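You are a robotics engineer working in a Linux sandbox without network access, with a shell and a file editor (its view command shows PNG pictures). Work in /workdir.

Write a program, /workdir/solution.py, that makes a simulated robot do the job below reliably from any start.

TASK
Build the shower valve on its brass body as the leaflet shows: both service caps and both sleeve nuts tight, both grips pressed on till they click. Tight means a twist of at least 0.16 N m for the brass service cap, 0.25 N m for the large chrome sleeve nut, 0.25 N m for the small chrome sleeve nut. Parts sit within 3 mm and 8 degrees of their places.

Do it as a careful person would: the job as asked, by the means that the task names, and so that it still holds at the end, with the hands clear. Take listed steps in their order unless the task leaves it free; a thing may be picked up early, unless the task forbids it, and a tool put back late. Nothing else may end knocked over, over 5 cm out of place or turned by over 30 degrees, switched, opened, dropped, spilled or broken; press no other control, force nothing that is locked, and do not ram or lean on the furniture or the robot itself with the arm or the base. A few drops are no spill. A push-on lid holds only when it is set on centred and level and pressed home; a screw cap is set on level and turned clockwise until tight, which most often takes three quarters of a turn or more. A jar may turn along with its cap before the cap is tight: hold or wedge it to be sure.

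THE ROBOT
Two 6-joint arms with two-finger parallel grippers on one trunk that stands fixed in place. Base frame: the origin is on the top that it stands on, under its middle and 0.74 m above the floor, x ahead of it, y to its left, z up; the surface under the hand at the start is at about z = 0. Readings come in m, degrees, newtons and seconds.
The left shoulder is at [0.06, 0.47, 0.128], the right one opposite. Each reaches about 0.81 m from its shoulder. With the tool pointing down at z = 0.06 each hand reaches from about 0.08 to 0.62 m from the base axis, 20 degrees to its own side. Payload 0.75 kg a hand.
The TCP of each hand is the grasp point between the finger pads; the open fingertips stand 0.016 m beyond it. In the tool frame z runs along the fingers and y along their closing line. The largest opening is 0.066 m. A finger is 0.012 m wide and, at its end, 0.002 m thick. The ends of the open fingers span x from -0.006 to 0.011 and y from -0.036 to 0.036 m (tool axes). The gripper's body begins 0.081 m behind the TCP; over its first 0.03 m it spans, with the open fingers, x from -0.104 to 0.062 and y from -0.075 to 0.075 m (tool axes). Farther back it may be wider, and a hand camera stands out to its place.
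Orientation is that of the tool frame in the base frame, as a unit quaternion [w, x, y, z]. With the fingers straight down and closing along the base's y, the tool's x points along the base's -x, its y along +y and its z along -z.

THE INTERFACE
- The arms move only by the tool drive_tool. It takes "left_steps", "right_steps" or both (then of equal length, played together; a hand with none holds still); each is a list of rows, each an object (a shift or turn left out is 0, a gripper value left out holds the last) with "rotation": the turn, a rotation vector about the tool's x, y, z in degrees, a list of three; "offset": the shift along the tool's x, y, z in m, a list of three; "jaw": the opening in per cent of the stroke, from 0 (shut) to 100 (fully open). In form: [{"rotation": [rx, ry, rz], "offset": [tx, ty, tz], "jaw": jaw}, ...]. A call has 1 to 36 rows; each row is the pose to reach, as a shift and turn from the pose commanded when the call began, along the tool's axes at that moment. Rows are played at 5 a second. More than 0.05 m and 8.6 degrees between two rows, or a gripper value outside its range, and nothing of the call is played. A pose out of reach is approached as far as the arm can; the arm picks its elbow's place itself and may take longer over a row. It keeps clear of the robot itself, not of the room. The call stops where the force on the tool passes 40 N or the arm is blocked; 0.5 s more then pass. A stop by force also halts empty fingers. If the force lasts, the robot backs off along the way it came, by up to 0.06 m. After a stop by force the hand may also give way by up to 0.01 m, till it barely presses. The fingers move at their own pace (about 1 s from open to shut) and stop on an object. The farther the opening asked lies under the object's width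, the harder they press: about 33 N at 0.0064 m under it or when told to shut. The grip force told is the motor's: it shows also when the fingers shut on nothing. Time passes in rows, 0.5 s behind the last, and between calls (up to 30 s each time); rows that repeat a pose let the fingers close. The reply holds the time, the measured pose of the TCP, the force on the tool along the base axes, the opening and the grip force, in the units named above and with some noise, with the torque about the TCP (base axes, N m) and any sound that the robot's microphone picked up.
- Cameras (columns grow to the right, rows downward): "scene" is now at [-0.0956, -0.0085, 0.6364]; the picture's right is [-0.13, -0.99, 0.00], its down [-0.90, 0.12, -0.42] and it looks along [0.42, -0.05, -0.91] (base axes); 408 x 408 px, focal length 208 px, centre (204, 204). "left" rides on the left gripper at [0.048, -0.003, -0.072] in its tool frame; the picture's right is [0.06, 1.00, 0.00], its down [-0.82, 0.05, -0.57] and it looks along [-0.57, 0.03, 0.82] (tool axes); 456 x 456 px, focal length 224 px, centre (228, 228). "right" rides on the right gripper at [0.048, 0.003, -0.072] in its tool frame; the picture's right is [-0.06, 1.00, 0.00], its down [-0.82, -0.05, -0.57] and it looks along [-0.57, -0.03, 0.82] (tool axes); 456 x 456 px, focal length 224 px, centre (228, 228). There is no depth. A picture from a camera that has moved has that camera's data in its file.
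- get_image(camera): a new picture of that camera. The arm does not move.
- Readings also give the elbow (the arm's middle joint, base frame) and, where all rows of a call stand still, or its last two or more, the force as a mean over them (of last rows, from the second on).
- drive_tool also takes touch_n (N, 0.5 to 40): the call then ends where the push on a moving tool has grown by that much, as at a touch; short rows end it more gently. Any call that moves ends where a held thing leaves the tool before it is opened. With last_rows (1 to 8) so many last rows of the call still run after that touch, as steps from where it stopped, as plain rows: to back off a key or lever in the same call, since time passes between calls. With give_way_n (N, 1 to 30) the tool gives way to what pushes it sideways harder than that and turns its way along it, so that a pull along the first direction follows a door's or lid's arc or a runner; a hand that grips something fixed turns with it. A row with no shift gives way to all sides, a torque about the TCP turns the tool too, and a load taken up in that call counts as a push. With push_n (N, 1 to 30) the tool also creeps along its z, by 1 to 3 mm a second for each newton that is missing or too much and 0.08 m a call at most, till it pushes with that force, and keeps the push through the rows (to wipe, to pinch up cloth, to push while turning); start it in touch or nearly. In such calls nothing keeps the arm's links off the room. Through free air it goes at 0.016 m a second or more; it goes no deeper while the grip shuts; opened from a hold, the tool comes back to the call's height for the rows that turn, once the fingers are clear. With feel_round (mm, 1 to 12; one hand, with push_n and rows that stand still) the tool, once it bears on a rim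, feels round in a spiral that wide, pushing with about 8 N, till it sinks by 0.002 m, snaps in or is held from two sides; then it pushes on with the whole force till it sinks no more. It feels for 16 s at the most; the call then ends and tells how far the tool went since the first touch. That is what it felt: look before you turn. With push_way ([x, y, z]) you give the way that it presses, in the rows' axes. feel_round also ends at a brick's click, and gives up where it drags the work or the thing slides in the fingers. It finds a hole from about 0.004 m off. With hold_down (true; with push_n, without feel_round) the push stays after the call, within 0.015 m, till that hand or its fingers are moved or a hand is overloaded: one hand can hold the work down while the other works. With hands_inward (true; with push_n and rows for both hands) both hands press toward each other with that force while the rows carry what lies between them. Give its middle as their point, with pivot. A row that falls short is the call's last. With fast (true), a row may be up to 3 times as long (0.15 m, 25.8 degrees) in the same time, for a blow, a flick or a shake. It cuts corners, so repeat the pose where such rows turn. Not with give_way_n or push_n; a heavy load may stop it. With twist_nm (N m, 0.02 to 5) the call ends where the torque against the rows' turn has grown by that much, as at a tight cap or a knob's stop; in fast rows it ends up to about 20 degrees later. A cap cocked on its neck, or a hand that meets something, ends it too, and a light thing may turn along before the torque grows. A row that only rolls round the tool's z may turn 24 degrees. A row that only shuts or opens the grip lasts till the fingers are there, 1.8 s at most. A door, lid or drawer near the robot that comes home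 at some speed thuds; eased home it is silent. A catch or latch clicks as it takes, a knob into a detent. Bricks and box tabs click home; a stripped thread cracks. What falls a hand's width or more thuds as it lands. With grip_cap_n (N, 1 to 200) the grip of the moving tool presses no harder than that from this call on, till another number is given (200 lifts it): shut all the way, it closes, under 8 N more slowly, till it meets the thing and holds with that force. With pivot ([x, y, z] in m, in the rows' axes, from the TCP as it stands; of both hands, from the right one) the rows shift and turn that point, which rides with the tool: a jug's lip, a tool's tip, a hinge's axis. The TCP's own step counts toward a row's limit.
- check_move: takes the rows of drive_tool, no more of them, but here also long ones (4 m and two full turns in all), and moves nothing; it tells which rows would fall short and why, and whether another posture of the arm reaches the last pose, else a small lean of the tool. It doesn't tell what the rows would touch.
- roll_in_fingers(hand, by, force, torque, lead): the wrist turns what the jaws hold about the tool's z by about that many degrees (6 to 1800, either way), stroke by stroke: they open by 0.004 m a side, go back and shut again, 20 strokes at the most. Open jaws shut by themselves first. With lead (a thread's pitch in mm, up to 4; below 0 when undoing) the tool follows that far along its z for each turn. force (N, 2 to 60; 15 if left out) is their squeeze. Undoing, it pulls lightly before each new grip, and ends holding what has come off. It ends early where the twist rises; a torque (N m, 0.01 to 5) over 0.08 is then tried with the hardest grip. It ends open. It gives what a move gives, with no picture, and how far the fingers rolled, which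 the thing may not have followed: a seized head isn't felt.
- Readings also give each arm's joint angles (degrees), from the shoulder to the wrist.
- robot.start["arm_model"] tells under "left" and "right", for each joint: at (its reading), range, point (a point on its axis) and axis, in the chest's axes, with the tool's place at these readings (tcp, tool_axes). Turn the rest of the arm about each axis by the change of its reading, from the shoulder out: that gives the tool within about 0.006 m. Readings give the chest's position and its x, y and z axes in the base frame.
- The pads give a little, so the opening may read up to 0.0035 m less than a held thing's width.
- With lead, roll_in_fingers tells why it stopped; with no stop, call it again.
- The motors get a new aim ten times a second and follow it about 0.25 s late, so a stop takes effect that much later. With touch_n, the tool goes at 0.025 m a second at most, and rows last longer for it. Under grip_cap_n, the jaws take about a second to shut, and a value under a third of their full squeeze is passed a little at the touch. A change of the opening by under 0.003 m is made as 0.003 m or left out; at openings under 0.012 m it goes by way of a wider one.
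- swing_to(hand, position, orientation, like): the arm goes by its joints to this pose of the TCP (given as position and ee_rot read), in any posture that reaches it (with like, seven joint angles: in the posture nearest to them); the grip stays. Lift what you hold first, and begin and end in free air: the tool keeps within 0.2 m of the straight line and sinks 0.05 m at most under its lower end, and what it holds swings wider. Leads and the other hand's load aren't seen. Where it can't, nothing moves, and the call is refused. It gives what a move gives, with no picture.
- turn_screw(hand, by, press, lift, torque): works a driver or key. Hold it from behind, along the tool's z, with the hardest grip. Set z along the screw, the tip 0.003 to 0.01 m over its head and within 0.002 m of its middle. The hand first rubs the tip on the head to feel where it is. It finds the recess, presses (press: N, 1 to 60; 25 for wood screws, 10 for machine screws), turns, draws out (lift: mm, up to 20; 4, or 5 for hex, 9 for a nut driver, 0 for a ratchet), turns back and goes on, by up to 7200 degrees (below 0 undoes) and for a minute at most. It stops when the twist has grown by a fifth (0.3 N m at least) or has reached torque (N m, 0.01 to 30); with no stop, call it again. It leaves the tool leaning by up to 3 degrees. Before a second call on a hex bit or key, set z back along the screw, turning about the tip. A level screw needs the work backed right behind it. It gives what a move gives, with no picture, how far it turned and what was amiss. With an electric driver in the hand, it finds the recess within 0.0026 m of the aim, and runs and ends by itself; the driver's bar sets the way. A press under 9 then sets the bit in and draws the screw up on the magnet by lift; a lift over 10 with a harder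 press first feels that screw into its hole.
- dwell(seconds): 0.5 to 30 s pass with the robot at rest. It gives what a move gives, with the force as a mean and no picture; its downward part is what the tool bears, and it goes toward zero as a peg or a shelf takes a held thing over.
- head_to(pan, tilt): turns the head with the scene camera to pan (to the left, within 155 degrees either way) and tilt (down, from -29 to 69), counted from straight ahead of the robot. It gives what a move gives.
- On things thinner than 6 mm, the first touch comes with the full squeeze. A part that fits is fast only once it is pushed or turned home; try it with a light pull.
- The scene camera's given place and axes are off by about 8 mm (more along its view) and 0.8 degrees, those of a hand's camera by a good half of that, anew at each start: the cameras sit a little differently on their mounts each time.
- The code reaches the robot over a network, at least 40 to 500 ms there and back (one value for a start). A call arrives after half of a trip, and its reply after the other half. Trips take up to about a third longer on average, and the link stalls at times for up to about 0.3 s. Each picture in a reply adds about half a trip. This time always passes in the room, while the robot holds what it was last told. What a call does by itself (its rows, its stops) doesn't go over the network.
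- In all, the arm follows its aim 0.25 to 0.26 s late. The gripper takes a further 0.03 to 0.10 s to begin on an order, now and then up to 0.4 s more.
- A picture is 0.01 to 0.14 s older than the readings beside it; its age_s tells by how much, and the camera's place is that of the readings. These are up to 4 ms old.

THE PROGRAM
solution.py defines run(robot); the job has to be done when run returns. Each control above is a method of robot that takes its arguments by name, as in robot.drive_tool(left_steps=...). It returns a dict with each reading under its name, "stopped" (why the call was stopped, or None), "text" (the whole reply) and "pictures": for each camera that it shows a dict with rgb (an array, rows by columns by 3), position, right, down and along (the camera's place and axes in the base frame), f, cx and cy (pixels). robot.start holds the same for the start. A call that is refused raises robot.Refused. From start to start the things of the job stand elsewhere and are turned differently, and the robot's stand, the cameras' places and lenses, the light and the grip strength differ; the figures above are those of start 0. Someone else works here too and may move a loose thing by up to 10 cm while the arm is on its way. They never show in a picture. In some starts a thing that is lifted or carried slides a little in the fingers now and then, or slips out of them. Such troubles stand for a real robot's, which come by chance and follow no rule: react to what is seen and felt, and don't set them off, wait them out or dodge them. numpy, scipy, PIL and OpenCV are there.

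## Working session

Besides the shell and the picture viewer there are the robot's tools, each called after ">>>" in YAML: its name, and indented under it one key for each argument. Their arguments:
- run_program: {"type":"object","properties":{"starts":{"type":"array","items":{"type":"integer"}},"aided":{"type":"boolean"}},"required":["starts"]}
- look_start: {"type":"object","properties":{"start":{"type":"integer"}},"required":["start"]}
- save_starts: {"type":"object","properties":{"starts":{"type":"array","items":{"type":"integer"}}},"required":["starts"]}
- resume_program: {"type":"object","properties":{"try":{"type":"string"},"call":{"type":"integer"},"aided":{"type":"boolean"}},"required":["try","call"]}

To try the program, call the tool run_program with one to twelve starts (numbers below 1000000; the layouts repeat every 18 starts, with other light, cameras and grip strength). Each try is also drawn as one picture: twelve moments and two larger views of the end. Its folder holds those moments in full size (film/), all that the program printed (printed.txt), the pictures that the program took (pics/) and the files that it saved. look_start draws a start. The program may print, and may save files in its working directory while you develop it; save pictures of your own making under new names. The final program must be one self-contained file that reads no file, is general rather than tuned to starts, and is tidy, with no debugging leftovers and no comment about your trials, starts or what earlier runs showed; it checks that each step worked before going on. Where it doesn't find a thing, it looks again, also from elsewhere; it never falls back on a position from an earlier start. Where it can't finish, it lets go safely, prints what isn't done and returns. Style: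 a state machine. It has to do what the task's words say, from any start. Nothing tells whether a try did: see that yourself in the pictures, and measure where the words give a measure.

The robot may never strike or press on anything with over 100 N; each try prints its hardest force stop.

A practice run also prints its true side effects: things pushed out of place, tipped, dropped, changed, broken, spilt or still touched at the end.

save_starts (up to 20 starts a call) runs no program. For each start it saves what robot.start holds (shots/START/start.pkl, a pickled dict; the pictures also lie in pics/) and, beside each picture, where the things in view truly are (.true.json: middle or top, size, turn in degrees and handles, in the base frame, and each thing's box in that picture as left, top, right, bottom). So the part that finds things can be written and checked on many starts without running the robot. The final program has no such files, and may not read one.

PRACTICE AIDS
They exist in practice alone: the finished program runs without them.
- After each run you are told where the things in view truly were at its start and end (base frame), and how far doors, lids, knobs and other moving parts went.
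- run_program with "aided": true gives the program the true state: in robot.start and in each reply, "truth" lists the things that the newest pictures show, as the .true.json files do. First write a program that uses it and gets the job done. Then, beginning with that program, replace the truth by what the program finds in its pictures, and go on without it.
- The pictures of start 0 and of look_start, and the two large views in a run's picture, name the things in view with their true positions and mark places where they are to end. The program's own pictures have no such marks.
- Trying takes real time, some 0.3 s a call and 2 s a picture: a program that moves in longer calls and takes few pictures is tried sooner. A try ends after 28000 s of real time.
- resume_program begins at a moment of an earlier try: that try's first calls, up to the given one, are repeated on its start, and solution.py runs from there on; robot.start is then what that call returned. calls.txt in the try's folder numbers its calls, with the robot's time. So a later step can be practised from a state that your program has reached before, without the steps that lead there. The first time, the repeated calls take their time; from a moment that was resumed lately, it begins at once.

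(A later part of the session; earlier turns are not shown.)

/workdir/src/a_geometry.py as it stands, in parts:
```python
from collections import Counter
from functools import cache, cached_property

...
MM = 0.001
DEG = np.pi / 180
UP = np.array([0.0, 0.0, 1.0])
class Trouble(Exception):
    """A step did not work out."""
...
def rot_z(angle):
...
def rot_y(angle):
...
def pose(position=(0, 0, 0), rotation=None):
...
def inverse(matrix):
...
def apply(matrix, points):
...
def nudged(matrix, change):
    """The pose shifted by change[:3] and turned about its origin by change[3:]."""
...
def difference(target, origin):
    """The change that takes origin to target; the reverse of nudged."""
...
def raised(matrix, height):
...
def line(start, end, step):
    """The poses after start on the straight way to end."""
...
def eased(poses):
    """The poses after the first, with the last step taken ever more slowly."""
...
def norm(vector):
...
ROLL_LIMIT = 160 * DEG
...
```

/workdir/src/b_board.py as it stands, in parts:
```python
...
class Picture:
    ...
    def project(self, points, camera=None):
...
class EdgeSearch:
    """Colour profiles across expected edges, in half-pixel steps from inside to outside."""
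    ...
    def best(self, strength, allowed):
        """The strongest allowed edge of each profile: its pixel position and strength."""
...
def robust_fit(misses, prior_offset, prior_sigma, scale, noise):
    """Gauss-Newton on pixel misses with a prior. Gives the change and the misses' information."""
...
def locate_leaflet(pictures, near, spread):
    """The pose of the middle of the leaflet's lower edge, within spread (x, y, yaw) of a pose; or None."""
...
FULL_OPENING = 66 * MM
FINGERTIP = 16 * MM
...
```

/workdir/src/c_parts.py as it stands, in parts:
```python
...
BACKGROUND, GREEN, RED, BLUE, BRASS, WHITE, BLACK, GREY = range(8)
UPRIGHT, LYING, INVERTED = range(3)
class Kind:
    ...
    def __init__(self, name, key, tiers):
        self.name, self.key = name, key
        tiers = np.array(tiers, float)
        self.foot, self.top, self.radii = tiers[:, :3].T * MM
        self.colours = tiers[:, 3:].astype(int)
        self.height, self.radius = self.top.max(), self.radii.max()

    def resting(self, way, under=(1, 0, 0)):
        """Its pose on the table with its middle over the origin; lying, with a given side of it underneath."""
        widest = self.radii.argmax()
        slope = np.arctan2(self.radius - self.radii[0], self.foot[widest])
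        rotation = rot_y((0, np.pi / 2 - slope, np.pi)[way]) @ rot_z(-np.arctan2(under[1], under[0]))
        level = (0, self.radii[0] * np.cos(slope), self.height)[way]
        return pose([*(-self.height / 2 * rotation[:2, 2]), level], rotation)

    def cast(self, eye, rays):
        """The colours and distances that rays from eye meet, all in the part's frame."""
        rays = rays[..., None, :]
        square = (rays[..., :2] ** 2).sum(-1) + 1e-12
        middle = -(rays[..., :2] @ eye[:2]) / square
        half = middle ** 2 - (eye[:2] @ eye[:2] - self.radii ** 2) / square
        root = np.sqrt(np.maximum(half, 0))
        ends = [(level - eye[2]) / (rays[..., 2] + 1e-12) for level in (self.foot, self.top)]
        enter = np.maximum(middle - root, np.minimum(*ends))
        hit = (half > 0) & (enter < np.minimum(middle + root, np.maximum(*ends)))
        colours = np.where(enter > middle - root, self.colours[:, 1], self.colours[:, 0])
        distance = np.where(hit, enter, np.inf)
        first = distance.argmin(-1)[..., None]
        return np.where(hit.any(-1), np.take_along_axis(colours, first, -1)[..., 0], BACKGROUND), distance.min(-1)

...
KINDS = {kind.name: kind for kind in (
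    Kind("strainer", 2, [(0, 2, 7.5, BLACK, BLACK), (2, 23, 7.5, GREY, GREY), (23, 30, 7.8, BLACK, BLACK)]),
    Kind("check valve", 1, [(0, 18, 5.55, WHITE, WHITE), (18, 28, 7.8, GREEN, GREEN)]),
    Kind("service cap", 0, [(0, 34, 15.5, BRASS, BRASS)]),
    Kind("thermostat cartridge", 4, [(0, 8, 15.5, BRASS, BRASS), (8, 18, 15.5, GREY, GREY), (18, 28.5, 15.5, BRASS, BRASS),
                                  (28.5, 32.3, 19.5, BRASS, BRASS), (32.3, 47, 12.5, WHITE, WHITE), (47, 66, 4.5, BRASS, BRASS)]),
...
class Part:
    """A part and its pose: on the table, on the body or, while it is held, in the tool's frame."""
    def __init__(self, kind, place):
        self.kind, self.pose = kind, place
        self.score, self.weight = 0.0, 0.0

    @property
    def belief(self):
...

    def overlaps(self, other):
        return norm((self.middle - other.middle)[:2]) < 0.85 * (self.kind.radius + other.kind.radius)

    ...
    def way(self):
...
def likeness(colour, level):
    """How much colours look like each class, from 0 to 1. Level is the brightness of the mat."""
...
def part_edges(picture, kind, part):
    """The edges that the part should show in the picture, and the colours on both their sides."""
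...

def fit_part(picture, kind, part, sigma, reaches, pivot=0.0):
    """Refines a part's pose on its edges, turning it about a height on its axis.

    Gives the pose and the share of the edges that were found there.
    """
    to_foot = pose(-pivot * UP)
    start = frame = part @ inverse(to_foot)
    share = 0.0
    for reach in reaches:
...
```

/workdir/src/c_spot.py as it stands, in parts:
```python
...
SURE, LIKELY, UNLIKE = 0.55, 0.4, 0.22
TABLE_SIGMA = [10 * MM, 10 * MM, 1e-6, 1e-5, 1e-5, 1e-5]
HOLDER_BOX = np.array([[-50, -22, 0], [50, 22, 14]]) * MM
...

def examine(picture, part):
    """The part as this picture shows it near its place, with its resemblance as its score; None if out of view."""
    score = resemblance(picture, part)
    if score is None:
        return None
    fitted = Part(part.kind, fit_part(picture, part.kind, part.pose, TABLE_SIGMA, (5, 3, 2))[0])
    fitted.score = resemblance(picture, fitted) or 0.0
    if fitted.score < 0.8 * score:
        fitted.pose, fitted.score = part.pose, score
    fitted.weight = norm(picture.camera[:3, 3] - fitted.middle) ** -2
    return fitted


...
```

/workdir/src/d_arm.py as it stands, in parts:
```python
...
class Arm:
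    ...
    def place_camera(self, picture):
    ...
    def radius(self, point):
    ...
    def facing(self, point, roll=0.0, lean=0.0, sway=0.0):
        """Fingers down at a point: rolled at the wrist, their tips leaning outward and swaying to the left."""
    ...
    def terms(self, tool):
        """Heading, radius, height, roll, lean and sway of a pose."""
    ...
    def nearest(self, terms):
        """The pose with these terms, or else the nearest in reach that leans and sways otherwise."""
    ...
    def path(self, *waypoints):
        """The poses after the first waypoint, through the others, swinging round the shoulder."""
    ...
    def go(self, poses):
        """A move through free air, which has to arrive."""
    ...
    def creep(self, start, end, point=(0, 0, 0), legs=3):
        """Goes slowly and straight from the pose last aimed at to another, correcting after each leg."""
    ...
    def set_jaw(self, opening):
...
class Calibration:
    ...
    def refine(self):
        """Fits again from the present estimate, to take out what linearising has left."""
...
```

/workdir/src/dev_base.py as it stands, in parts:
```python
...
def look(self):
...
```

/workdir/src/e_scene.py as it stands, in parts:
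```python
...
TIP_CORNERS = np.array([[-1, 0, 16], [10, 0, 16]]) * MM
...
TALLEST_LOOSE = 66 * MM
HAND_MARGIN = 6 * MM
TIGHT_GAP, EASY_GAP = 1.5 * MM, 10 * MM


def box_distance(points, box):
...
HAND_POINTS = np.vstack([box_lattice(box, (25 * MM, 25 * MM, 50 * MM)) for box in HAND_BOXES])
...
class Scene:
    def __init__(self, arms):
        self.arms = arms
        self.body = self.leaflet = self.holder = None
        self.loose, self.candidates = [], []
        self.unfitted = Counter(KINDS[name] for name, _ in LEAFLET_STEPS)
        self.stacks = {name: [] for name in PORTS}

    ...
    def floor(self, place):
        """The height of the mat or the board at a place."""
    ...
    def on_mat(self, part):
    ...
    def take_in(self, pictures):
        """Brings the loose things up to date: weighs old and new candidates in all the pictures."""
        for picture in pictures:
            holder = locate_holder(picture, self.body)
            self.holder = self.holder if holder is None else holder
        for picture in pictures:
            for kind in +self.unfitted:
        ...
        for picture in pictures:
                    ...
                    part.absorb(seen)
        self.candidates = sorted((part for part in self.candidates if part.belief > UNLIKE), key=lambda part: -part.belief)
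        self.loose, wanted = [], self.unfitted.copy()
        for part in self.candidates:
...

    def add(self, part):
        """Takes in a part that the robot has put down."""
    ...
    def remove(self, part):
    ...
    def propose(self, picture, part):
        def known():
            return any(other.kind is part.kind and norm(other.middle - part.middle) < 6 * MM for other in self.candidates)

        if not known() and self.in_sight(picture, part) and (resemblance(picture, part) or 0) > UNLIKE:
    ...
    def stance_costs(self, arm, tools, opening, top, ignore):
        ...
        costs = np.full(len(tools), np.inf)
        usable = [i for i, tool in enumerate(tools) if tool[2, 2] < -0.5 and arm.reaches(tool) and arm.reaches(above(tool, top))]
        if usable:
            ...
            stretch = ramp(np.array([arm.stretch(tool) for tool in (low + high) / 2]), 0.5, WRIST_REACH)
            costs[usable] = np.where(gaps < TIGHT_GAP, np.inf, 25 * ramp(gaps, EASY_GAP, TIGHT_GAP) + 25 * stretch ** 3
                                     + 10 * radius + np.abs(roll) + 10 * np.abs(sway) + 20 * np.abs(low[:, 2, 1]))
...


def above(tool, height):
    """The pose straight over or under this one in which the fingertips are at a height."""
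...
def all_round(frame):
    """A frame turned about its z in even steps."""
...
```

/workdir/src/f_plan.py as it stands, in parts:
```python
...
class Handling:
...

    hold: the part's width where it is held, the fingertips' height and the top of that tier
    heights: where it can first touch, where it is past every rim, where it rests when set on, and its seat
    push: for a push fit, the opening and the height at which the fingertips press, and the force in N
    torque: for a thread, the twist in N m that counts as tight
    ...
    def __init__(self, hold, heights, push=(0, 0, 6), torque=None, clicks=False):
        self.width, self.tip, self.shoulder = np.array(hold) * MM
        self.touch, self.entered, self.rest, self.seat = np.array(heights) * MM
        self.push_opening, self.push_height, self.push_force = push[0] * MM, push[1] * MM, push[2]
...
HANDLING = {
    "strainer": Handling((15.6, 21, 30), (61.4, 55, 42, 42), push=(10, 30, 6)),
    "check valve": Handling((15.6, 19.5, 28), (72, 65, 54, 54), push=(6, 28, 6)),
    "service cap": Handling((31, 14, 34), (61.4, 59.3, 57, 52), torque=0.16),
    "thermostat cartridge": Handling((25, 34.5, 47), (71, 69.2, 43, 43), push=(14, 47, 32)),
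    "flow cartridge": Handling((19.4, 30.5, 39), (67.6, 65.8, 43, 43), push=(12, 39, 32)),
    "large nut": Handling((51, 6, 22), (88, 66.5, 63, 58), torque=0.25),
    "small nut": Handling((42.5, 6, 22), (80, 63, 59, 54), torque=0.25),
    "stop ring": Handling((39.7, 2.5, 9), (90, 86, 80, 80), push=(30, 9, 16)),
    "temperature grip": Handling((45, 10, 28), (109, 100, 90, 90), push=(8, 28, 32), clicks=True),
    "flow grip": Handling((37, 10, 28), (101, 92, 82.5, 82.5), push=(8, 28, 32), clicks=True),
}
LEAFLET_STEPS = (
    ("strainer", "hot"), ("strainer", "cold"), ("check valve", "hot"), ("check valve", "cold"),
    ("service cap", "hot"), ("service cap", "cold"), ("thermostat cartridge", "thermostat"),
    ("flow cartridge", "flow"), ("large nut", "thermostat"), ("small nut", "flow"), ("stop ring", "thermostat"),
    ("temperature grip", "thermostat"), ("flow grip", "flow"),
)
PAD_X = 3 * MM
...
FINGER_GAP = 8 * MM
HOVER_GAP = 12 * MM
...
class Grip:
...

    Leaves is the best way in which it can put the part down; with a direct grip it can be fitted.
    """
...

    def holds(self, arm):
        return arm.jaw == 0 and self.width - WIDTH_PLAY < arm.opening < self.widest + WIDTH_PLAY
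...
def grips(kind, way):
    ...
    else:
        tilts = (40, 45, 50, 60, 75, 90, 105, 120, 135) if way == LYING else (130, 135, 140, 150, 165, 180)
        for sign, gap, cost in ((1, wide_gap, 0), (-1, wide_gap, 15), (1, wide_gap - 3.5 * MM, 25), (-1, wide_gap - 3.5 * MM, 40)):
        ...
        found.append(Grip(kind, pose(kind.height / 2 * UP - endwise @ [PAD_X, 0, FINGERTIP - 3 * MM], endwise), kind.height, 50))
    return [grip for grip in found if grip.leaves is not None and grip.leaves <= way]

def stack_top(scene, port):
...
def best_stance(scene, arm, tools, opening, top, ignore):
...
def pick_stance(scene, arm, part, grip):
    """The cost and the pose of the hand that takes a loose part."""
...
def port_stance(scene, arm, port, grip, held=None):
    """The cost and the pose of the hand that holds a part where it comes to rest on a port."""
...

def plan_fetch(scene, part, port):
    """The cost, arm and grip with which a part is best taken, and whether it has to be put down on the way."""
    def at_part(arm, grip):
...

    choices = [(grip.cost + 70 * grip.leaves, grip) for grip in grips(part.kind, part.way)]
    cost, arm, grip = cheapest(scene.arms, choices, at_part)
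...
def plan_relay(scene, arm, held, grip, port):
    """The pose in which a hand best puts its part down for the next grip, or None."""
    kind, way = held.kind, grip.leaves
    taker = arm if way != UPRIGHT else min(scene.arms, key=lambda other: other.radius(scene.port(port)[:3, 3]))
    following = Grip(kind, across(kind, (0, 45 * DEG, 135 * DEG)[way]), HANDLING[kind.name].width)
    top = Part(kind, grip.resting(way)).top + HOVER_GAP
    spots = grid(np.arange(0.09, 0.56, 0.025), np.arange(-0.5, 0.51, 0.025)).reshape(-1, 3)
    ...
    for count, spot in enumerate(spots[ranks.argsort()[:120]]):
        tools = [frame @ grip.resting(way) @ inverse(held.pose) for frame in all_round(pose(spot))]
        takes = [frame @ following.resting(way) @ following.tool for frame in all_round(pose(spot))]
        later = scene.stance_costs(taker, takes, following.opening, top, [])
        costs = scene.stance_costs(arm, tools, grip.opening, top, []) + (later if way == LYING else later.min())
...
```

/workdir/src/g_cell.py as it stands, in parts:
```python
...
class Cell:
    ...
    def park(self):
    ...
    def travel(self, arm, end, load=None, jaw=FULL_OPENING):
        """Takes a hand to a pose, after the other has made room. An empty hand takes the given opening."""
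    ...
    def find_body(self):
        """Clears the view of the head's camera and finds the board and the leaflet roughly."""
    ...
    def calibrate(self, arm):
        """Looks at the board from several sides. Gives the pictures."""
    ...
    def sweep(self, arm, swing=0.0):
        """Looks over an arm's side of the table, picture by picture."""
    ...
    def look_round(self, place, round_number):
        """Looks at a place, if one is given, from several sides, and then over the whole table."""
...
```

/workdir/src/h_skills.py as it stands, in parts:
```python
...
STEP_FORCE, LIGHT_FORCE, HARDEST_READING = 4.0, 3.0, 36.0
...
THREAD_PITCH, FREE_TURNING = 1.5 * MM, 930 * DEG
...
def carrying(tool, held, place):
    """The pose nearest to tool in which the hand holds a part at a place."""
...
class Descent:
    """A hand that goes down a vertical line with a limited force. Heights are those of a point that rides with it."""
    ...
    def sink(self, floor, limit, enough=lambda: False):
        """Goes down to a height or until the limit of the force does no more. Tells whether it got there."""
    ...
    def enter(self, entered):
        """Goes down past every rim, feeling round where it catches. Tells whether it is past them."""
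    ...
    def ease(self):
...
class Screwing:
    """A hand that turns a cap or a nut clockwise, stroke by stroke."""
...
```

```bash
cd /workdir; python3 - <<'E'
p='src/c_parts.py'; s=open(p).read()
a=s.index('    def resting(self'); b=s.index('    def cast(self')
s=s[:a]+'''    def resting(self, tilt, under=(1, 0, 0)):
        """Its pose on the table, middle over the origin, tilted toward a given side of it."""
        rotation = rot_y(tilt) @ rot_z(-np.arctan2(under[1], under[0]))
        lowest = (np.array([self.foot, self.top]) * np.cos(tilt) - self.radii * np.sin(tilt)).min()
        return pose([*(-self.height / 2 * rotation[:2, 2]), -lowest], rotation)

'''+s[b:]
s=s.replace('''        self.height, self.radius = self.top.max(), self.radii.max()
''','''        self.height, self.radius = self.top.max(), self.radii.max()
        slope = np.arctan2(self.radius - self.radii[0], self.foot[self.radii.argmax()])
        self.tilts = (0.0, np.pi / 2 - slope, np.pi)
''')
s=s.replace('''        self.score, self.weight = 0.0, 0.0
''','''        self.score, self.weight = 0.0, 0.0
        self.studied = False
''')
s=s.replace('''    def overlaps(self, other):''','''    def repeats(self, other):
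        return (self.kind is other.kind and norm(self.middle - other.middle) < 6 * MM
                and self.pose[:3, 2] @ other.pose[:3, 2] > np.cos(20 * DEG))

    def overlaps(self, other):''')
open(p,'w').write(s)

p='src/f_plan.py'; s=open(p).read()
s=s.replace('''    heights: where it can first touch, where it is past every rim, where it rests when set on, and its seat
''','''    heights: where it can first touch, is past every rim, may be let go, rests when set on, and is home
''')
s=s.replace("self.touch, self.entered, self.rest, self.seat = np","self.touch, self.entered, self.safe, self.rest, self.seat = np")
for a,b in (('(61.4, 55, 42','(61.4, 55, 57, 42'),('(72, 65, 54','(72, 65, 67, 54'),('(61.4, 59.3, 57','(61.4, 59.3, 64, 57'),('(71, 69.2, 43','(71, 69.2, 60, 43'),('(67.6, 65.8, 43','(67.6, 65.8, 57, 43'),('(88, 66.5, 63','(88, 66.5, 69, 63'),('(80, 63, 59','(80, 63, 65.5, 59'),('(90, 86, 80','(90, 86, 87, 80'),('(109, 100, 90','(109, 100, 101, 90'),('(101, 92, 82.5','(101, 92, 93, 82.5')):
    assert a in s; s=s.replace(a,b)
a=s.index('    Leaves is the best way'); b=s.index('    def holds(self, arm)')
s=s[:a]+'''    With a direct grip the part can be fitted. Put is the part as this grip can best put it down, if at all.
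    """

    def __init__(self, kind, tool, width, cost=0.0, gap=FINGER_GAP, direct=False):
        self.kind, self.tool, self.width, self.cost, self.direct = kind, tool, width, cost, direct
        self.widest = width if direct else max(width, 2 * kind.radius)
        self.opening = min(width + 2 * gap, FULL_OPENING)
        self.put = None
        for tilt in (np.pi, 100 * DEG, kind.tilts[LYING], 0.0):
            part = Part(kind, kind.resting(tilt, tool[:3, 2]))
            hand = part.pose @ tool
            if hand[2, 2] < -STEEP and apply(hand, HAND_POINTS)[:, 2].min() > HAND_MARGIN + 2 * TIGHT_GAP:
                self.put = part

'''+s[b:]
s=s.replace("grip.leaves is not None and grip.leaves <= way","grip.put is not None and grip.put.way <= way")
s=s.replace("(40, 45, 50, 60, 75, 90, 105, 120, 135)","(40, 45, 50, 65, 78, 90, 105, 120, 135)")
s=s.replace('''def plan_fetch(scene, part, port):
    """The cost, arm and grip with which a part is best taken, and whether it has to be put down on the way."""''','''def plan_fetch(scene, part, port, failures):
    """The cost, arm and grip with which a part is best taken, and whether it has to be put down on the way."""''')
s=s.replace("(grip.cost + 70 * grip.leaves, grip)","(grip.cost + 70 * grip.put.way + 8 * failures[grip], grip)")
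s=s.replace('''    kind, way = held.kind, grip.leaves
''','''    kind, way = held.kind, grip.put.way
''')
s=s.replace("(0, 45 * DEG, 135 * DEG)[way]), HANDLING[kind.name].width)\n    top = Part(kind, grip.resting(way)).top + HOVER_GAP","(0, 40 * DEG, 140 * DEG)[way]), HANDLING[kind.name].width)\n    top = grip.put.top + HOVER_GAP")
s=s.replace('''        tools = [frame @ grip.resting(way) @ inverse(held.pose) for frame in all_round(pose(spot))]
        takes = [frame @ following.resting(way) @ following.tool for frame in all_round(pose(spot))]
''','''        tools = [frame @ grip.put.pose @ inverse(held.pose) for frame in all_round(pose(spot))]
        takes = [frame @ kind.resting(kind.tilts[way], following.tool[:3, 2]) @ following.tool for frame in all_round(pose(spot))]
''')
open(p,'w').write(s)

p='src/e_scene.py'; s=open(p).read()
s=s.replace("tool[2, 2] < -0.5 and","tool[2, 2] < -STEEP and").replace("TIGHT_GAP, EASY_GAP = 1.5 * MM, 10 * MM\n","TIGHT_GAP, EASY_GAP = 1.5 * MM, 10 * MM\nSTEEP = np.cos(56 * DEG)\n")
s=s.replace("np.where(gaps < TIGHT_GAP, np.inf,","np.where(gaps < self.least_gap, np.inf,")
s=s.replace('''        self.loose, self.candidates = [], []
''','''        self.loose, self.candidates = [], []
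        self.least_gap = TIGHT_GAP
''')
s=s.replace('''        self.candidates = sorted((part for part in self.candidates if part.belief > UNLIKE), key=lambda part: -part.belief)
''','''        ranked = sorted((part for part in self.candidates if part.belief > UNLIKE), key=lambda part: -part.belief)
        self.candidates = [part for i, part in enumerate(ranked) if not any(map(part.repeats, ranked[:i]))]
''')
s=s.replace('''        def known():
            return any(other.kind is part.kind and norm(other.middle - part.middle) < 6 * MM for other in self.candidates)
''','''        def known():
            return any(map(part.repeats, self.candidates))
''')
open(p,'w').write(s)

p='src/c_spot.py'; s=open(p).read()
s=s.replace("TABLE_SIGMA = [10 * MM, 10 * MM, 1e-6, 1e-5, 1e-5, 1e-5]","TABLE_SIGMA = [10 * MM, 10 * MM, 1e-6, 1e-5, 1e-5, 15 * DEG]")
s=s.replace('''def examine(picture, part):''','''def examine(picture, part, sigma=TABLE_SIGMA):''')
s=s.replace("fit_part(picture, part.kind, part.pose, TABLE_SIGMA, (5, 3, 2))[0])","fit_part([picture], part, sigma, (5, 3, 2)))")
open(p,'w').write(s)

p='src/c_parts.py'; s=open(p).read()
a=s.index('def fit_part(')
s=s[:a]+'''def find_edges(picture, part, reach):
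    """Points on the part's edges that the picture shows, with their pixels and the edges' normals there."""
    points, pixels, normals, colours = part_edges(picture, part.kind, part.pose)
    if not len(points):
        return points, pixels, normals
    search = EdgeSearch(picture.rgb, pixels, normals, reach)
    sides = likeness(np.stack([search.inside, search.outside]), picture.level)
    match = np.ones(search.drop.shape[:2])
    for side in (0, 1):
        colour = colours[:, side, None, None]
        change = np.take_along_axis(sides[side] - sides[1 - side], colour, 2)[..., 0]
        match = np.minimum(match, np.where(np.isin(colour[..., 0], (BACKGROUND, GREY)), 1, change))
    found, strength = search.best(np.linalg.norm(search.drop, axis=2), match > 0.25)
    good = strength > 6
    return points[good], found[good], normals[good]


def fit_part(pictures, part, sigma, reaches, slop=1e-3):
    """Refines a part's pose on its edges in some pictures, each of which may be shifted by slop pixels."""
    to_foot = pose(-part.kind.height / 2 * UP)
    start = frame = part.pose @ inverse(to_foot)
    views, shifts = [copy(picture) for picture in pictures], np.zeros((len(pictures), 2))
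    for reach in reaches:
        edges = [find_edges(view, Part(part.kind, frame @ to_foot), reach) for view in views]
        if sum(len(points) for points, _, _ in edges) < 8:
            return part.pose

        def misses(change):
            moved = nudged(frame, change[:6]) @ to_foot
            return np.concatenate([((view.project(apply(moved, points)) + shift - found) * normals).sum(1)
                                   for view, shift, (points, found, normals) in zip(views, change[6:].reshape(-1, 2), edges)])

        change, _ = robust_fit(misses, np.r_[difference(frame, start), shifts.ravel()],
                               np.r_[sigma, [slop] * shifts.size], max(0.4, reach / 6), 1.0)
        frame, shifts = nudged(frame, change[:6]), shifts + change[6:].reshape(-1, 2)
        for view, picture, shift in zip(views, pictures, shifts):
            view.centre = picture.centre + shift
    return frame @ to_foot
'''
open(p,'w').write(s)
E
sed -i 's/^from functools/from contextlib import suppress\nfrom copy import copy\nfrom functools/' src/a_geometry.py
cat > src/i_job.py <<'E'


# --------------------------------------------------------------------------
# The job as a state machine. Each state does its work and names the next.
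# --------------------------------------------------------------------------

MAX_SETBACKS, MAX_SEARCHES, MAX_RELAYS = 14, 3, 8
LOOK_HEIGHT = TALLEST_LOOSE + 12 * MM
PAD = np.array([PAD_X, 0, 10 * MM])
GRASP_PLAY = np.array([4, 3, 2.5]) * MM
FINGERTIPS = TIP_CORNERS.mean(0)


class Job(Cell):
    def __init__(self, robot):
        super().__init__(robot)
        self.steps = [(KINDS[name], port) for name, port in LEAFLET_STEPS]
        self.arm = self.part = self.grip = self.held = None
        self.begin_step()

    def begin_step(self):
        self.setbacks = self.searches = self.relays = 0
        self.failures = Counter()
        self.last_place = self.placed = None
        self.relay = self.home = False
        self.turned = 0.0
        self.scene.least_gap = TIGHT_GAP

    @property
    def kind(self):
        return self.steps[0][0]

    @property
    def port(self):
        return self.steps[0][1]

    @property
    def handling(self):
        return HANDLING[self.kind.name]

    def run(self):
        state = self.survey
        while state is not None:
            try:
                state = state()
            except (Trouble, self.robot.Refused) as trouble:
                print(f"{state.__name__} ({self.kind.name if self.steps else 'end'}): {trouble}")
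                self.setbacks += 1
                going_on = self.steps and self.setbacks <= MAX_SETBACKS and self.searches < MAX_SEARCHES
                state = self.recover if going_on else self.give_up

    def rise(self, height):
        """Takes the working hand straight up until its fingertips are at a height."""
        arm, end = self.active, above(self.active.tool, height)
        if end[2, 3] > arm.tool[2, 3] + 2 * MM:
            arm.go(line(arm.tool, arm.nearest(arm.terms(end)), 6 * MM))

    # ---- finding

    def survey(self):
        self.find_body()
        shots = [(arm, picture) for arm in self.arms for picture in [*self.calibrate(arm), *self.sweep(arm)]]
        self.calibration.refine()
        scene, pictures = self.scene, [picture for _, picture in shots]
        scene.body = self.calibration.body
        for arm, picture in shots:
            arm.place_camera(picture)
        leaflet = locate_leaflet(pictures, scene.leaflet, (35 * MM, 35 * MM, 4 * DEG))
        scene.leaflet = scene.leaflet if leaflet is None else leaflet
        scene.take_in(pictures)
        self.arm = self.active
        return self.choose

    def wanted(self):
        return [part for part in self.scene.loose if part.kind is self.kind and part.belief > LIKELY]

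    def choose(self):
        """Picks the part, the hand and the grip for the step."""
        plans = [(*plan_fetch(self.scene, part, self.port, self.failures), part) for part in self.wanted()]
        if not plans:
            return self.search
        _, arm, grip, self.relay, self.part = min(plans, key=lambda plan: min(plan[0], 999) - 100 * plan[4].belief)
        self.last_place = self.part.middle
        if not self.part.studied and (arm is None or not self.scene.on_mat(self.part)):
            return self.study
        if arm is None:
            self.scene.least_gap = max(self.scene.least_gap - MM, -3 * MM)
            raise Trouble("no hand can take it")
        self.arm, self.grip = arm, grip
        return self.approach

    def search(self):
        """Looks for a part where it was last, and then everywhere."""
        for pictures in self.look_round(self.last_place, self.searches):
            self.scene.take_in(pictures, self.kind)
            if self.wanted():
                return self.choose
        self.searches += 1
        raise Trouble("it was not found")

    def study(self):
        """Looks at a part from several sides, to learn how it lies."""
        pictures = self.look_at(self.part.middle)
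        self.scene.take_in(pictures, self.kind)
        for part in self.wanted():
            if norm(part.middle - self.part.middle) < 30 * MM:
                self.scene.refine(pictures, part)
                part.studied = True
        self.relays += 1
        if self.relays > MAX_RELAYS:
            raise Trouble("it cannot be made out how it lies")
        return self.choose

    def confirm(self):
        """Looks at the chosen part from near and takes its place from that picture."""
        scene, picture = self.scene, self.look(self.arm)
        seen = examine(picture, self.part, TABLE_SIGMA if scene.on_mat(self.part) else NEAR_SIGMA)
        scene.take_in([picture], None if seen and seen.score > SURE else self.kind)
        same = [part for part in scene.loose if part.repeats(seen or self.part)]
        if seen is None or seen.score < UNLIKE or not same:
            self.part.studied = False
            raise Trouble("it is not where it was")
        self.part = same[0]
        self.part.pose = seen.pose

    # ---- fetching

    def stance(self):
        tool = pick_stance(self.scene, self.arm, self.part, self.grip)[1]
        if tool is None:
            raise Trouble("there is no room to take it")
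        return tool

    def approach(self):
        """Brings the hand over the part."""
        self.failures[self.grip] += 1
        over = above(self.stance(), max(LOOK_HEIGHT, self.part.top + HOVER_GAP))
        self.travel(self.arm, self.arm.nearest(self.arm.terms(over)))
        self.confirm()
        return self.grasp

    def grasp(self):
        arm, grip, tool = self.arm, self.grip, self.stance()
        hover, middle = above(tool, self.part.top + HOVER_GAP), self.part.middle
        arm.jaw = grip.opening
        arm.go(eased([arm.tool] + arm.path(arm.tool, hover)))
        arm.creep(hover, tool, legs=4)
        self.confirm()
        tool[:3, 3] += self.part.middle - middle
        miss = apply(inverse(arm.tool) @ tool, PAD) - PAD
        if (np.abs(miss) > GRASP_PLAY).any():
            raise Trouble(f"the fingers are {norm(miss) / MM:.0f} mm off")
        arm.set_jaw(0)
        self.scene.remove(self.part)
        if not grip.holds(arm):
            raise Trouble("the fingers did not close on it")
        offset = difference(inverse(arm.tool) @ tool, pose()) * [1, 0, 1, 0, 1, 0]
        self.held = Part(self.kind, nudged(pose(), offset) @ inverse(grip.tool))
        self.failures[grip] -= 1
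        self.rise(max(self.part.top, self.part.top - self.part.bottom + self.scene.floor(middle)) + HOVER_GAP)
        return self.put_down if self.relay else self.carry

    def put_down(self):
        """Puts the held part on the mat, as nearly upright as the grip allows, to take it anew."""
        arm, held, put = self.arm, self.held, self.grip.put
        tool = plan_relay(self.scene, arm, held, self.grip, self.port)
        if tool is None:
            raise Trouble("there is no room to put it down")
        self.travel(arm, arm.nearest(arm.terms(raised(tool, LOOK_HEIGHT))), held)
        start, end = raised(tool, 25 * MM), raised(tool, 7 * MM)
        arm.go(eased([arm.tool] + arm.path(arm.tool, start)))
        arm.creep(start, end, held.middle)
        descent = Descent(arm, end, held.middle)
        descent.sink(put.middle[2] - 8 * MM, LIGHT_FORCE)
        self.let_go(descent)
        axis = (arm.tool @ held.pose)[:3, 2]
        frame = pose(descent.place * [1, 1, 0], rot_z(np.arctan2(axis[1], axis[0])))
        part = Part(self.kind, frame @ self.kind.resting(self.kind.tilts[put.way]))
        self.scene.add(part)
        self.rise(put.top + HOVER_GAP)
        self.relays += 1
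        if self.relays > MAX_RELAYS:
            raise Trouble("it has been put down too often")
        return self.choose

    def let_go(self, descent):
        descent.ease()
        self.arm.set_jaw(self.grip.opening)
        self.held = None

    def carry(self):
        """Brings the held part over its port."""
        tool = port_stance(self.scene, self.arm, self.port, self.grip, self.held)[1]
        if tool is None:
            self.failures[self.grip] += 1
            return self.put_down
        self.travel(self.arm, raised(tool, stack_top(self.scene, self.port) + 16 * MM - self.handling.rest), self.held)
        return self.set_on

    # ---- fitting

    def sight_port(self):
        """A picture, and the port's pose in it as the working arm reckons poses."""
        picture = self.look(self.arm)
        return picture, self.arm.tool @ picture.mount @ inverse(picture.camera) @ self.scene.port(self.port)

    def clicked(self):
        return self.handling.clicks and "snap" in self.arm.heard

    def set_on(self):
        """Lowers the held part into or onto its port and presses it in as far as it goes."""
        arm, handling, foot = self.arm, self.handling, self.held.pose[:3, 3]
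        port = self.sight_port()[1]
        start, end = (carrying(arm.tool, self.held, raised(port, height))
                      for height in (stack_top(self.scene, self.port) + 16 * MM, handling.touch + 4.5 * MM))
        self.placed = Part(self.kind, raised(self.scene.port(self.port), handling.touch))
        arm.heard, self.turned = "", 0.0
        arm.creep(start, end, foot, legs=5)
        descent = Descent(arm, end, foot)
        descent.enter(handling.entered)
        descent.sink(handling.rest - 8 * MM, handling.push_force, self.clicked)
        if not self.grip.holds(arm):
            raise Trouble("it left the fingers")
        if descent.height > handling.safe:
            raise Trouble("it caught on the rim")
        self.home = self.clicked() if handling.clicks else descent.height < handling.seat + 3 * MM and handling.push_force < 20
        self.let_go(descent)
        self.rise(max(descent.height, handling.rest) + self.kind.height + HOVER_GAP)
        return self.inspect

    def inspect(self):
        """Checks in a picture that the part is on its port."""
        picture = self.sight_port()[0]
        height = seen_on_port(picture, self.scene, self.port, self.placed)
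        if height is None:
            self.placed = None
            self.last_place = self.scene.port(self.port)[:3, 3]
            raise Trouble("it is not on its port")
        self.placed.pose[2, 3] = height
        if self.handling.torque:
            return self.tighten
        return self.next_step if self.home else self.press

    def come_onto(self, tool, opening, point):
        """Brings the empty hand down into a pose on the placed part. Gives that pose, corrected by sight."""
        arm, top = self.arm, max(self.placed.top, stack_top(self.scene, self.port)) + HOVER_GAP
        self.travel(arm, arm.nearest(arm.terms(above(tool, top))), jaw=opening)
        tool = nudged(tool, np.r_[(self.sight_port()[1] - self.scene.port(self.port))[:3, 3], 0, 0, 0])
        arm.creep(above(tool, top), tool, point, legs=5)
        return tool

    def press(self):
        """Presses the placed part home with the fingertips."""
        handling, part = self.handling, self.placed
        tips = part.pose @ pose((handling.push_height + 7 * MM) * UP, rot_y(np.pi))
        tools = [frame @ pose(-FINGERTIPS) for frame in all_round(tips)]
        _, tool, self.arm = min(((*best_stance(self.scene, arm, tools, handling.push_opening, part.top + HOVER_GAP, [self.port]), arm)
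                                 for arm in self.arms), key=lambda stance: stance[0])
        if tool is None:
            raise Trouble("there is no room to press it")
        self.arm.heard = ""
        descent = Descent(self.arm, self.come_onto(tool, handling.push_opening, FINGERTIPS), FINGERTIPS)
        descent.sink(handling.seat + handling.push_height - 8 * MM, handling.push_force + 3, self.clicked, FIRM_READING)
        proud = descent.height - handling.push_height - handling.seat
        descent.ease()
        self.rise(part.top + HOVER_GAP)
        if not (self.clicked() or abs(proud) < (1.5 * MM if handling.clicks and not self.setbacks else 4 * MM) and proud < 2.5 * MM):
            raise Trouble(f"it stands {proud / MM:.1f} mm above its seat")
        self.home = True
        return self.inspect

    def tighten(self):
        """Screws the placed cap or nut down until it is tight."""
        handling = self.handling
        sunk = THREAD_PITCH * min(self.turned / (2 * np.pi), 3)
        place = self.placed.pose[:3, 3] * [1, 1, 0] + (handling.rest - sunk + handling.tip + FINGERTIP) * UP
        arm = self.arm = min(self.arms, key=lambda arm: arm.radius(place))
        opening = min(handling.width + 2 * FINGER_GAP, FULL_OPENING)
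        tool = self.come_onto(arm.facing(place, -ROLL_LIMIT), opening, np.zeros(3))
        screwing = Screwing(arm, tool[:3, 3], handling, opening, self.turned)
        try:
            twist = screwing.tighten()
        finally:
            self.turned = screwing.turned
        self.rise(self.placed.top + HOVER_GAP)
        if twist < handling.torque + TWIST_MARGIN:
            raise Trouble(f"it is not tight after {self.turned / DEG:.0f} degrees")
        print(f"{self.kind.name}: tight with {twist:.2f} N m after {self.turned / DEG:.0f} degrees")
        return self.next_step

    def next_step(self):
        self.placed.pose[2, 3] = self.handling.seat
        self.scene.stacks[self.port].append(self.placed)
        self.scene.unfitted[self.kind] -= 1
        self.steps.pop(0)
        self.begin_step()
        return self.choose if self.steps else self.finish

    def finish(self):
        self.park()
        print("The valve is built.")

    # ---- setbacks

    def recover(self):
        """Gets the hand clear and goes on from where the part is now."""
        arm = self.active
        if self.arm is None:
            return self.survey
        holding = self.held is not None and self.grip.holds(self.arm)
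        if self.held is not None and not holding:
            self.last_place, self.held = self.arm.tool[:3, 3], None
        if arm is not None:
            if not holding and arm.jaw == 0:
                arm.set_jaw(min(max(self.grip.opening, arm.opening + FINGER_GAP), FULL_OPENING))
            self.rise(LOOK_HEIGHT if self.placed is None else self.placed.top + HOVER_GAP + holding * self.handling.tip)
        if holding:
            relay, self.placed = self.relay or self.placed is not None, None
            return self.put_down if relay else self.carry
        if self.placed is None:
            return self.choose
        self.failures[self.placed] += 1
        return self.inspect if self.failures[self.placed] < 3 else self.take_off

    def take_off(self):
        """Counts a part that will not go home as loose again, so that it is fetched anew."""
        part, self.placed, self.home = self.placed, None, False
        part.studied = True
        self.scene.add(part)
        return self.choose

    def give_up(self):
        """Puts down what is held, clears the hands and tells what is not done."""
        with suppress(Trouble, self.robot.Refused):
            if self.held is not None and self.grip.holds(self.arm):
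                self.put_down()
        with suppress(Trouble, self.robot.Refused):
            if self.held is not None:
                descent = Descent(self.arm, self.arm.tool, self.held.middle)
                descent.sink(0, LIGHT_FORCE)
                self.let_go(descent)
            if self.active is not None:
                self.rise(LOOK_HEIGHT + 60 * MM)
            self.park()
        print("Not done:", ", ".join(f"{kind.name} ({port} port)" for kind, port in self.steps) or "clearing the hands")


def run(robot):
    Job(robot).run()
E
grep -h 'roll' runs/025_*/events.txt | grep -v STOP | awk '{print $5}' | sed 's/T//' | python3 -c "
import sys,numpy as np
a=np.array([float(x) for x in sys.stdin]); print(np.histogram(a,np.arange(-0.2,0.8,0.04)))"; awk '/tighten small nut/,/next_step small nut/' runs/025_start14/events.txt | cut -c1-110
```

```text
(array([  0,   0,   4,  34, 104, 123, 171,  72,  15,  11,  19,  35,  28,
        23,  13,   8,  13,   4,   1,   2,   1,   1,   0,   0]), array([-2.00000000e-01, -1.60000000e-01, -1.20000000e-01, -8.00000000e-02,
       -4.00000000e-02,  2.77555756e-17,  4.00000000e-02,  8.00000000e-02,
        1.20000000e-01,  1.60000000e-01,  2.00000000e-01,  2.40000000e-01,
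        2.80000000e-01,  3.20000000e-01,  3.60000000e-01,  4.00000000e-01,
        4.40000000e-01,  4.80000000e-01,  5.20000000e-01,  5.60000000e-01,
        6.00000000e-01,  6.40000000e-01,  6.80000000e-01,  7.20000000e-01,
        7.60000000e-01]))
1036s #589 tighten small nut right
1048s #592    truth [0.34, 0.0, 0.07] tilt 0 foot 59.00 yaw -141.00
1062s #599       roll144.4 aim145.0 T0.06 op43.1 miss [ 1.2  0.3 -1.1]  
1063s #600       roll144.4 aim145.0 T0.07 op43.1 miss [ 1.2  0.3 -1.1]  
1068s #602       roll-160.2 aim-160.0 T-0.02 op58.3 miss [ 1.2  1.8 -3.5]  
1076s #605       roll144.5 aim145.0 T0.07 op42.8 miss [ 0.9  0.6 -3.2]  
1077s #606       roll144.5 aim145.0 T0.07 op42.8 miss [ 0.9  0.6 -3.1]  
1083s #608       roll-160.1 aim-160.0 T-0.02 op58.9 miss [ 0.7 -0.1 -3.2]  
1093s #611       roll144.6 aim145.0 T0.09 op41.8 miss [ 0.9  0.5 -4.8]  
1094s #612       roll144.6 aim145.0 T0.06 op41.8 miss [ 0.9  0.5 -4.8]  
1100s #614       roll-160.2 aim-160.0 T0.00 op58.0 miss [ 0.1  1.6 -5.7]  
1104s #617       roll-144.9 aim-144.5 T0.09 op41.8 miss [ 1.4  1.1 -4.5]  
1110s #618       roll-5.5 aim-5.5 T-0.28 op41.8 miss [ 1.7 -0.2 -5.2] STOP 
1112s #619       roll-5.3 aim-4.3 T0.20 op41.8 miss [ 1.7 -0.2 -5.2]  
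1113s #620       roll-4.6 aim-3.1 T0.31 op41.8 miss [ 1.6 -0.  -5.2]  
1114s #621       roll-3.4 aim-1.9 T0.30 op41.8 miss [ 1.5  0.1 -5.1]  
1115s #622       roll-2.2 aim-0.7 T0.35 op41.8 miss [ 1.5  0.1 -5.1]  
1116s #623       roll-0.9 aim0.5 T0.38 op41.8 miss [ 1.5  0.1 -5.1]  
1118s #624       roll-0.2 aim1.7 T0.36 op41.8 miss [ 1.5  0.1 -5.1]  
1119s #625       roll0.9 aim2.9 T0.37 op41.8 miss [ 1.5  0.1 -5.1]  
1120s #626       roll2.2 aim4.1 T0.38 op41.8 miss [ 1.5  0.1 -5.1]  
1121s #627       roll3.0 aim5.3 T0.41 op41.8 miss [ 1.4  0.1 -5.1]  
1122s #628       roll4.6 aim6.5 T0.37 op41.8 miss [ 1.4  0.1 -5.1]  
1124s #629       roll5.6 aim7.7 T0.37 op41.8 miss [ 1.4  0.1 -5.1]  
1125s #630       roll6.7 aim8.9 T0.38 op41.8 miss [ 1.4  0.1 -5.2]  
1126s #631       roll6.8 aim7.0 T0.09 op41.8 miss [ 1.4  0.2 -5.1]  
1129s #634    truth [0.34, 0.0, 0.065] tilt 0 foot 54.00 yaw -141.00
1129s #634 next_step small nut left
```

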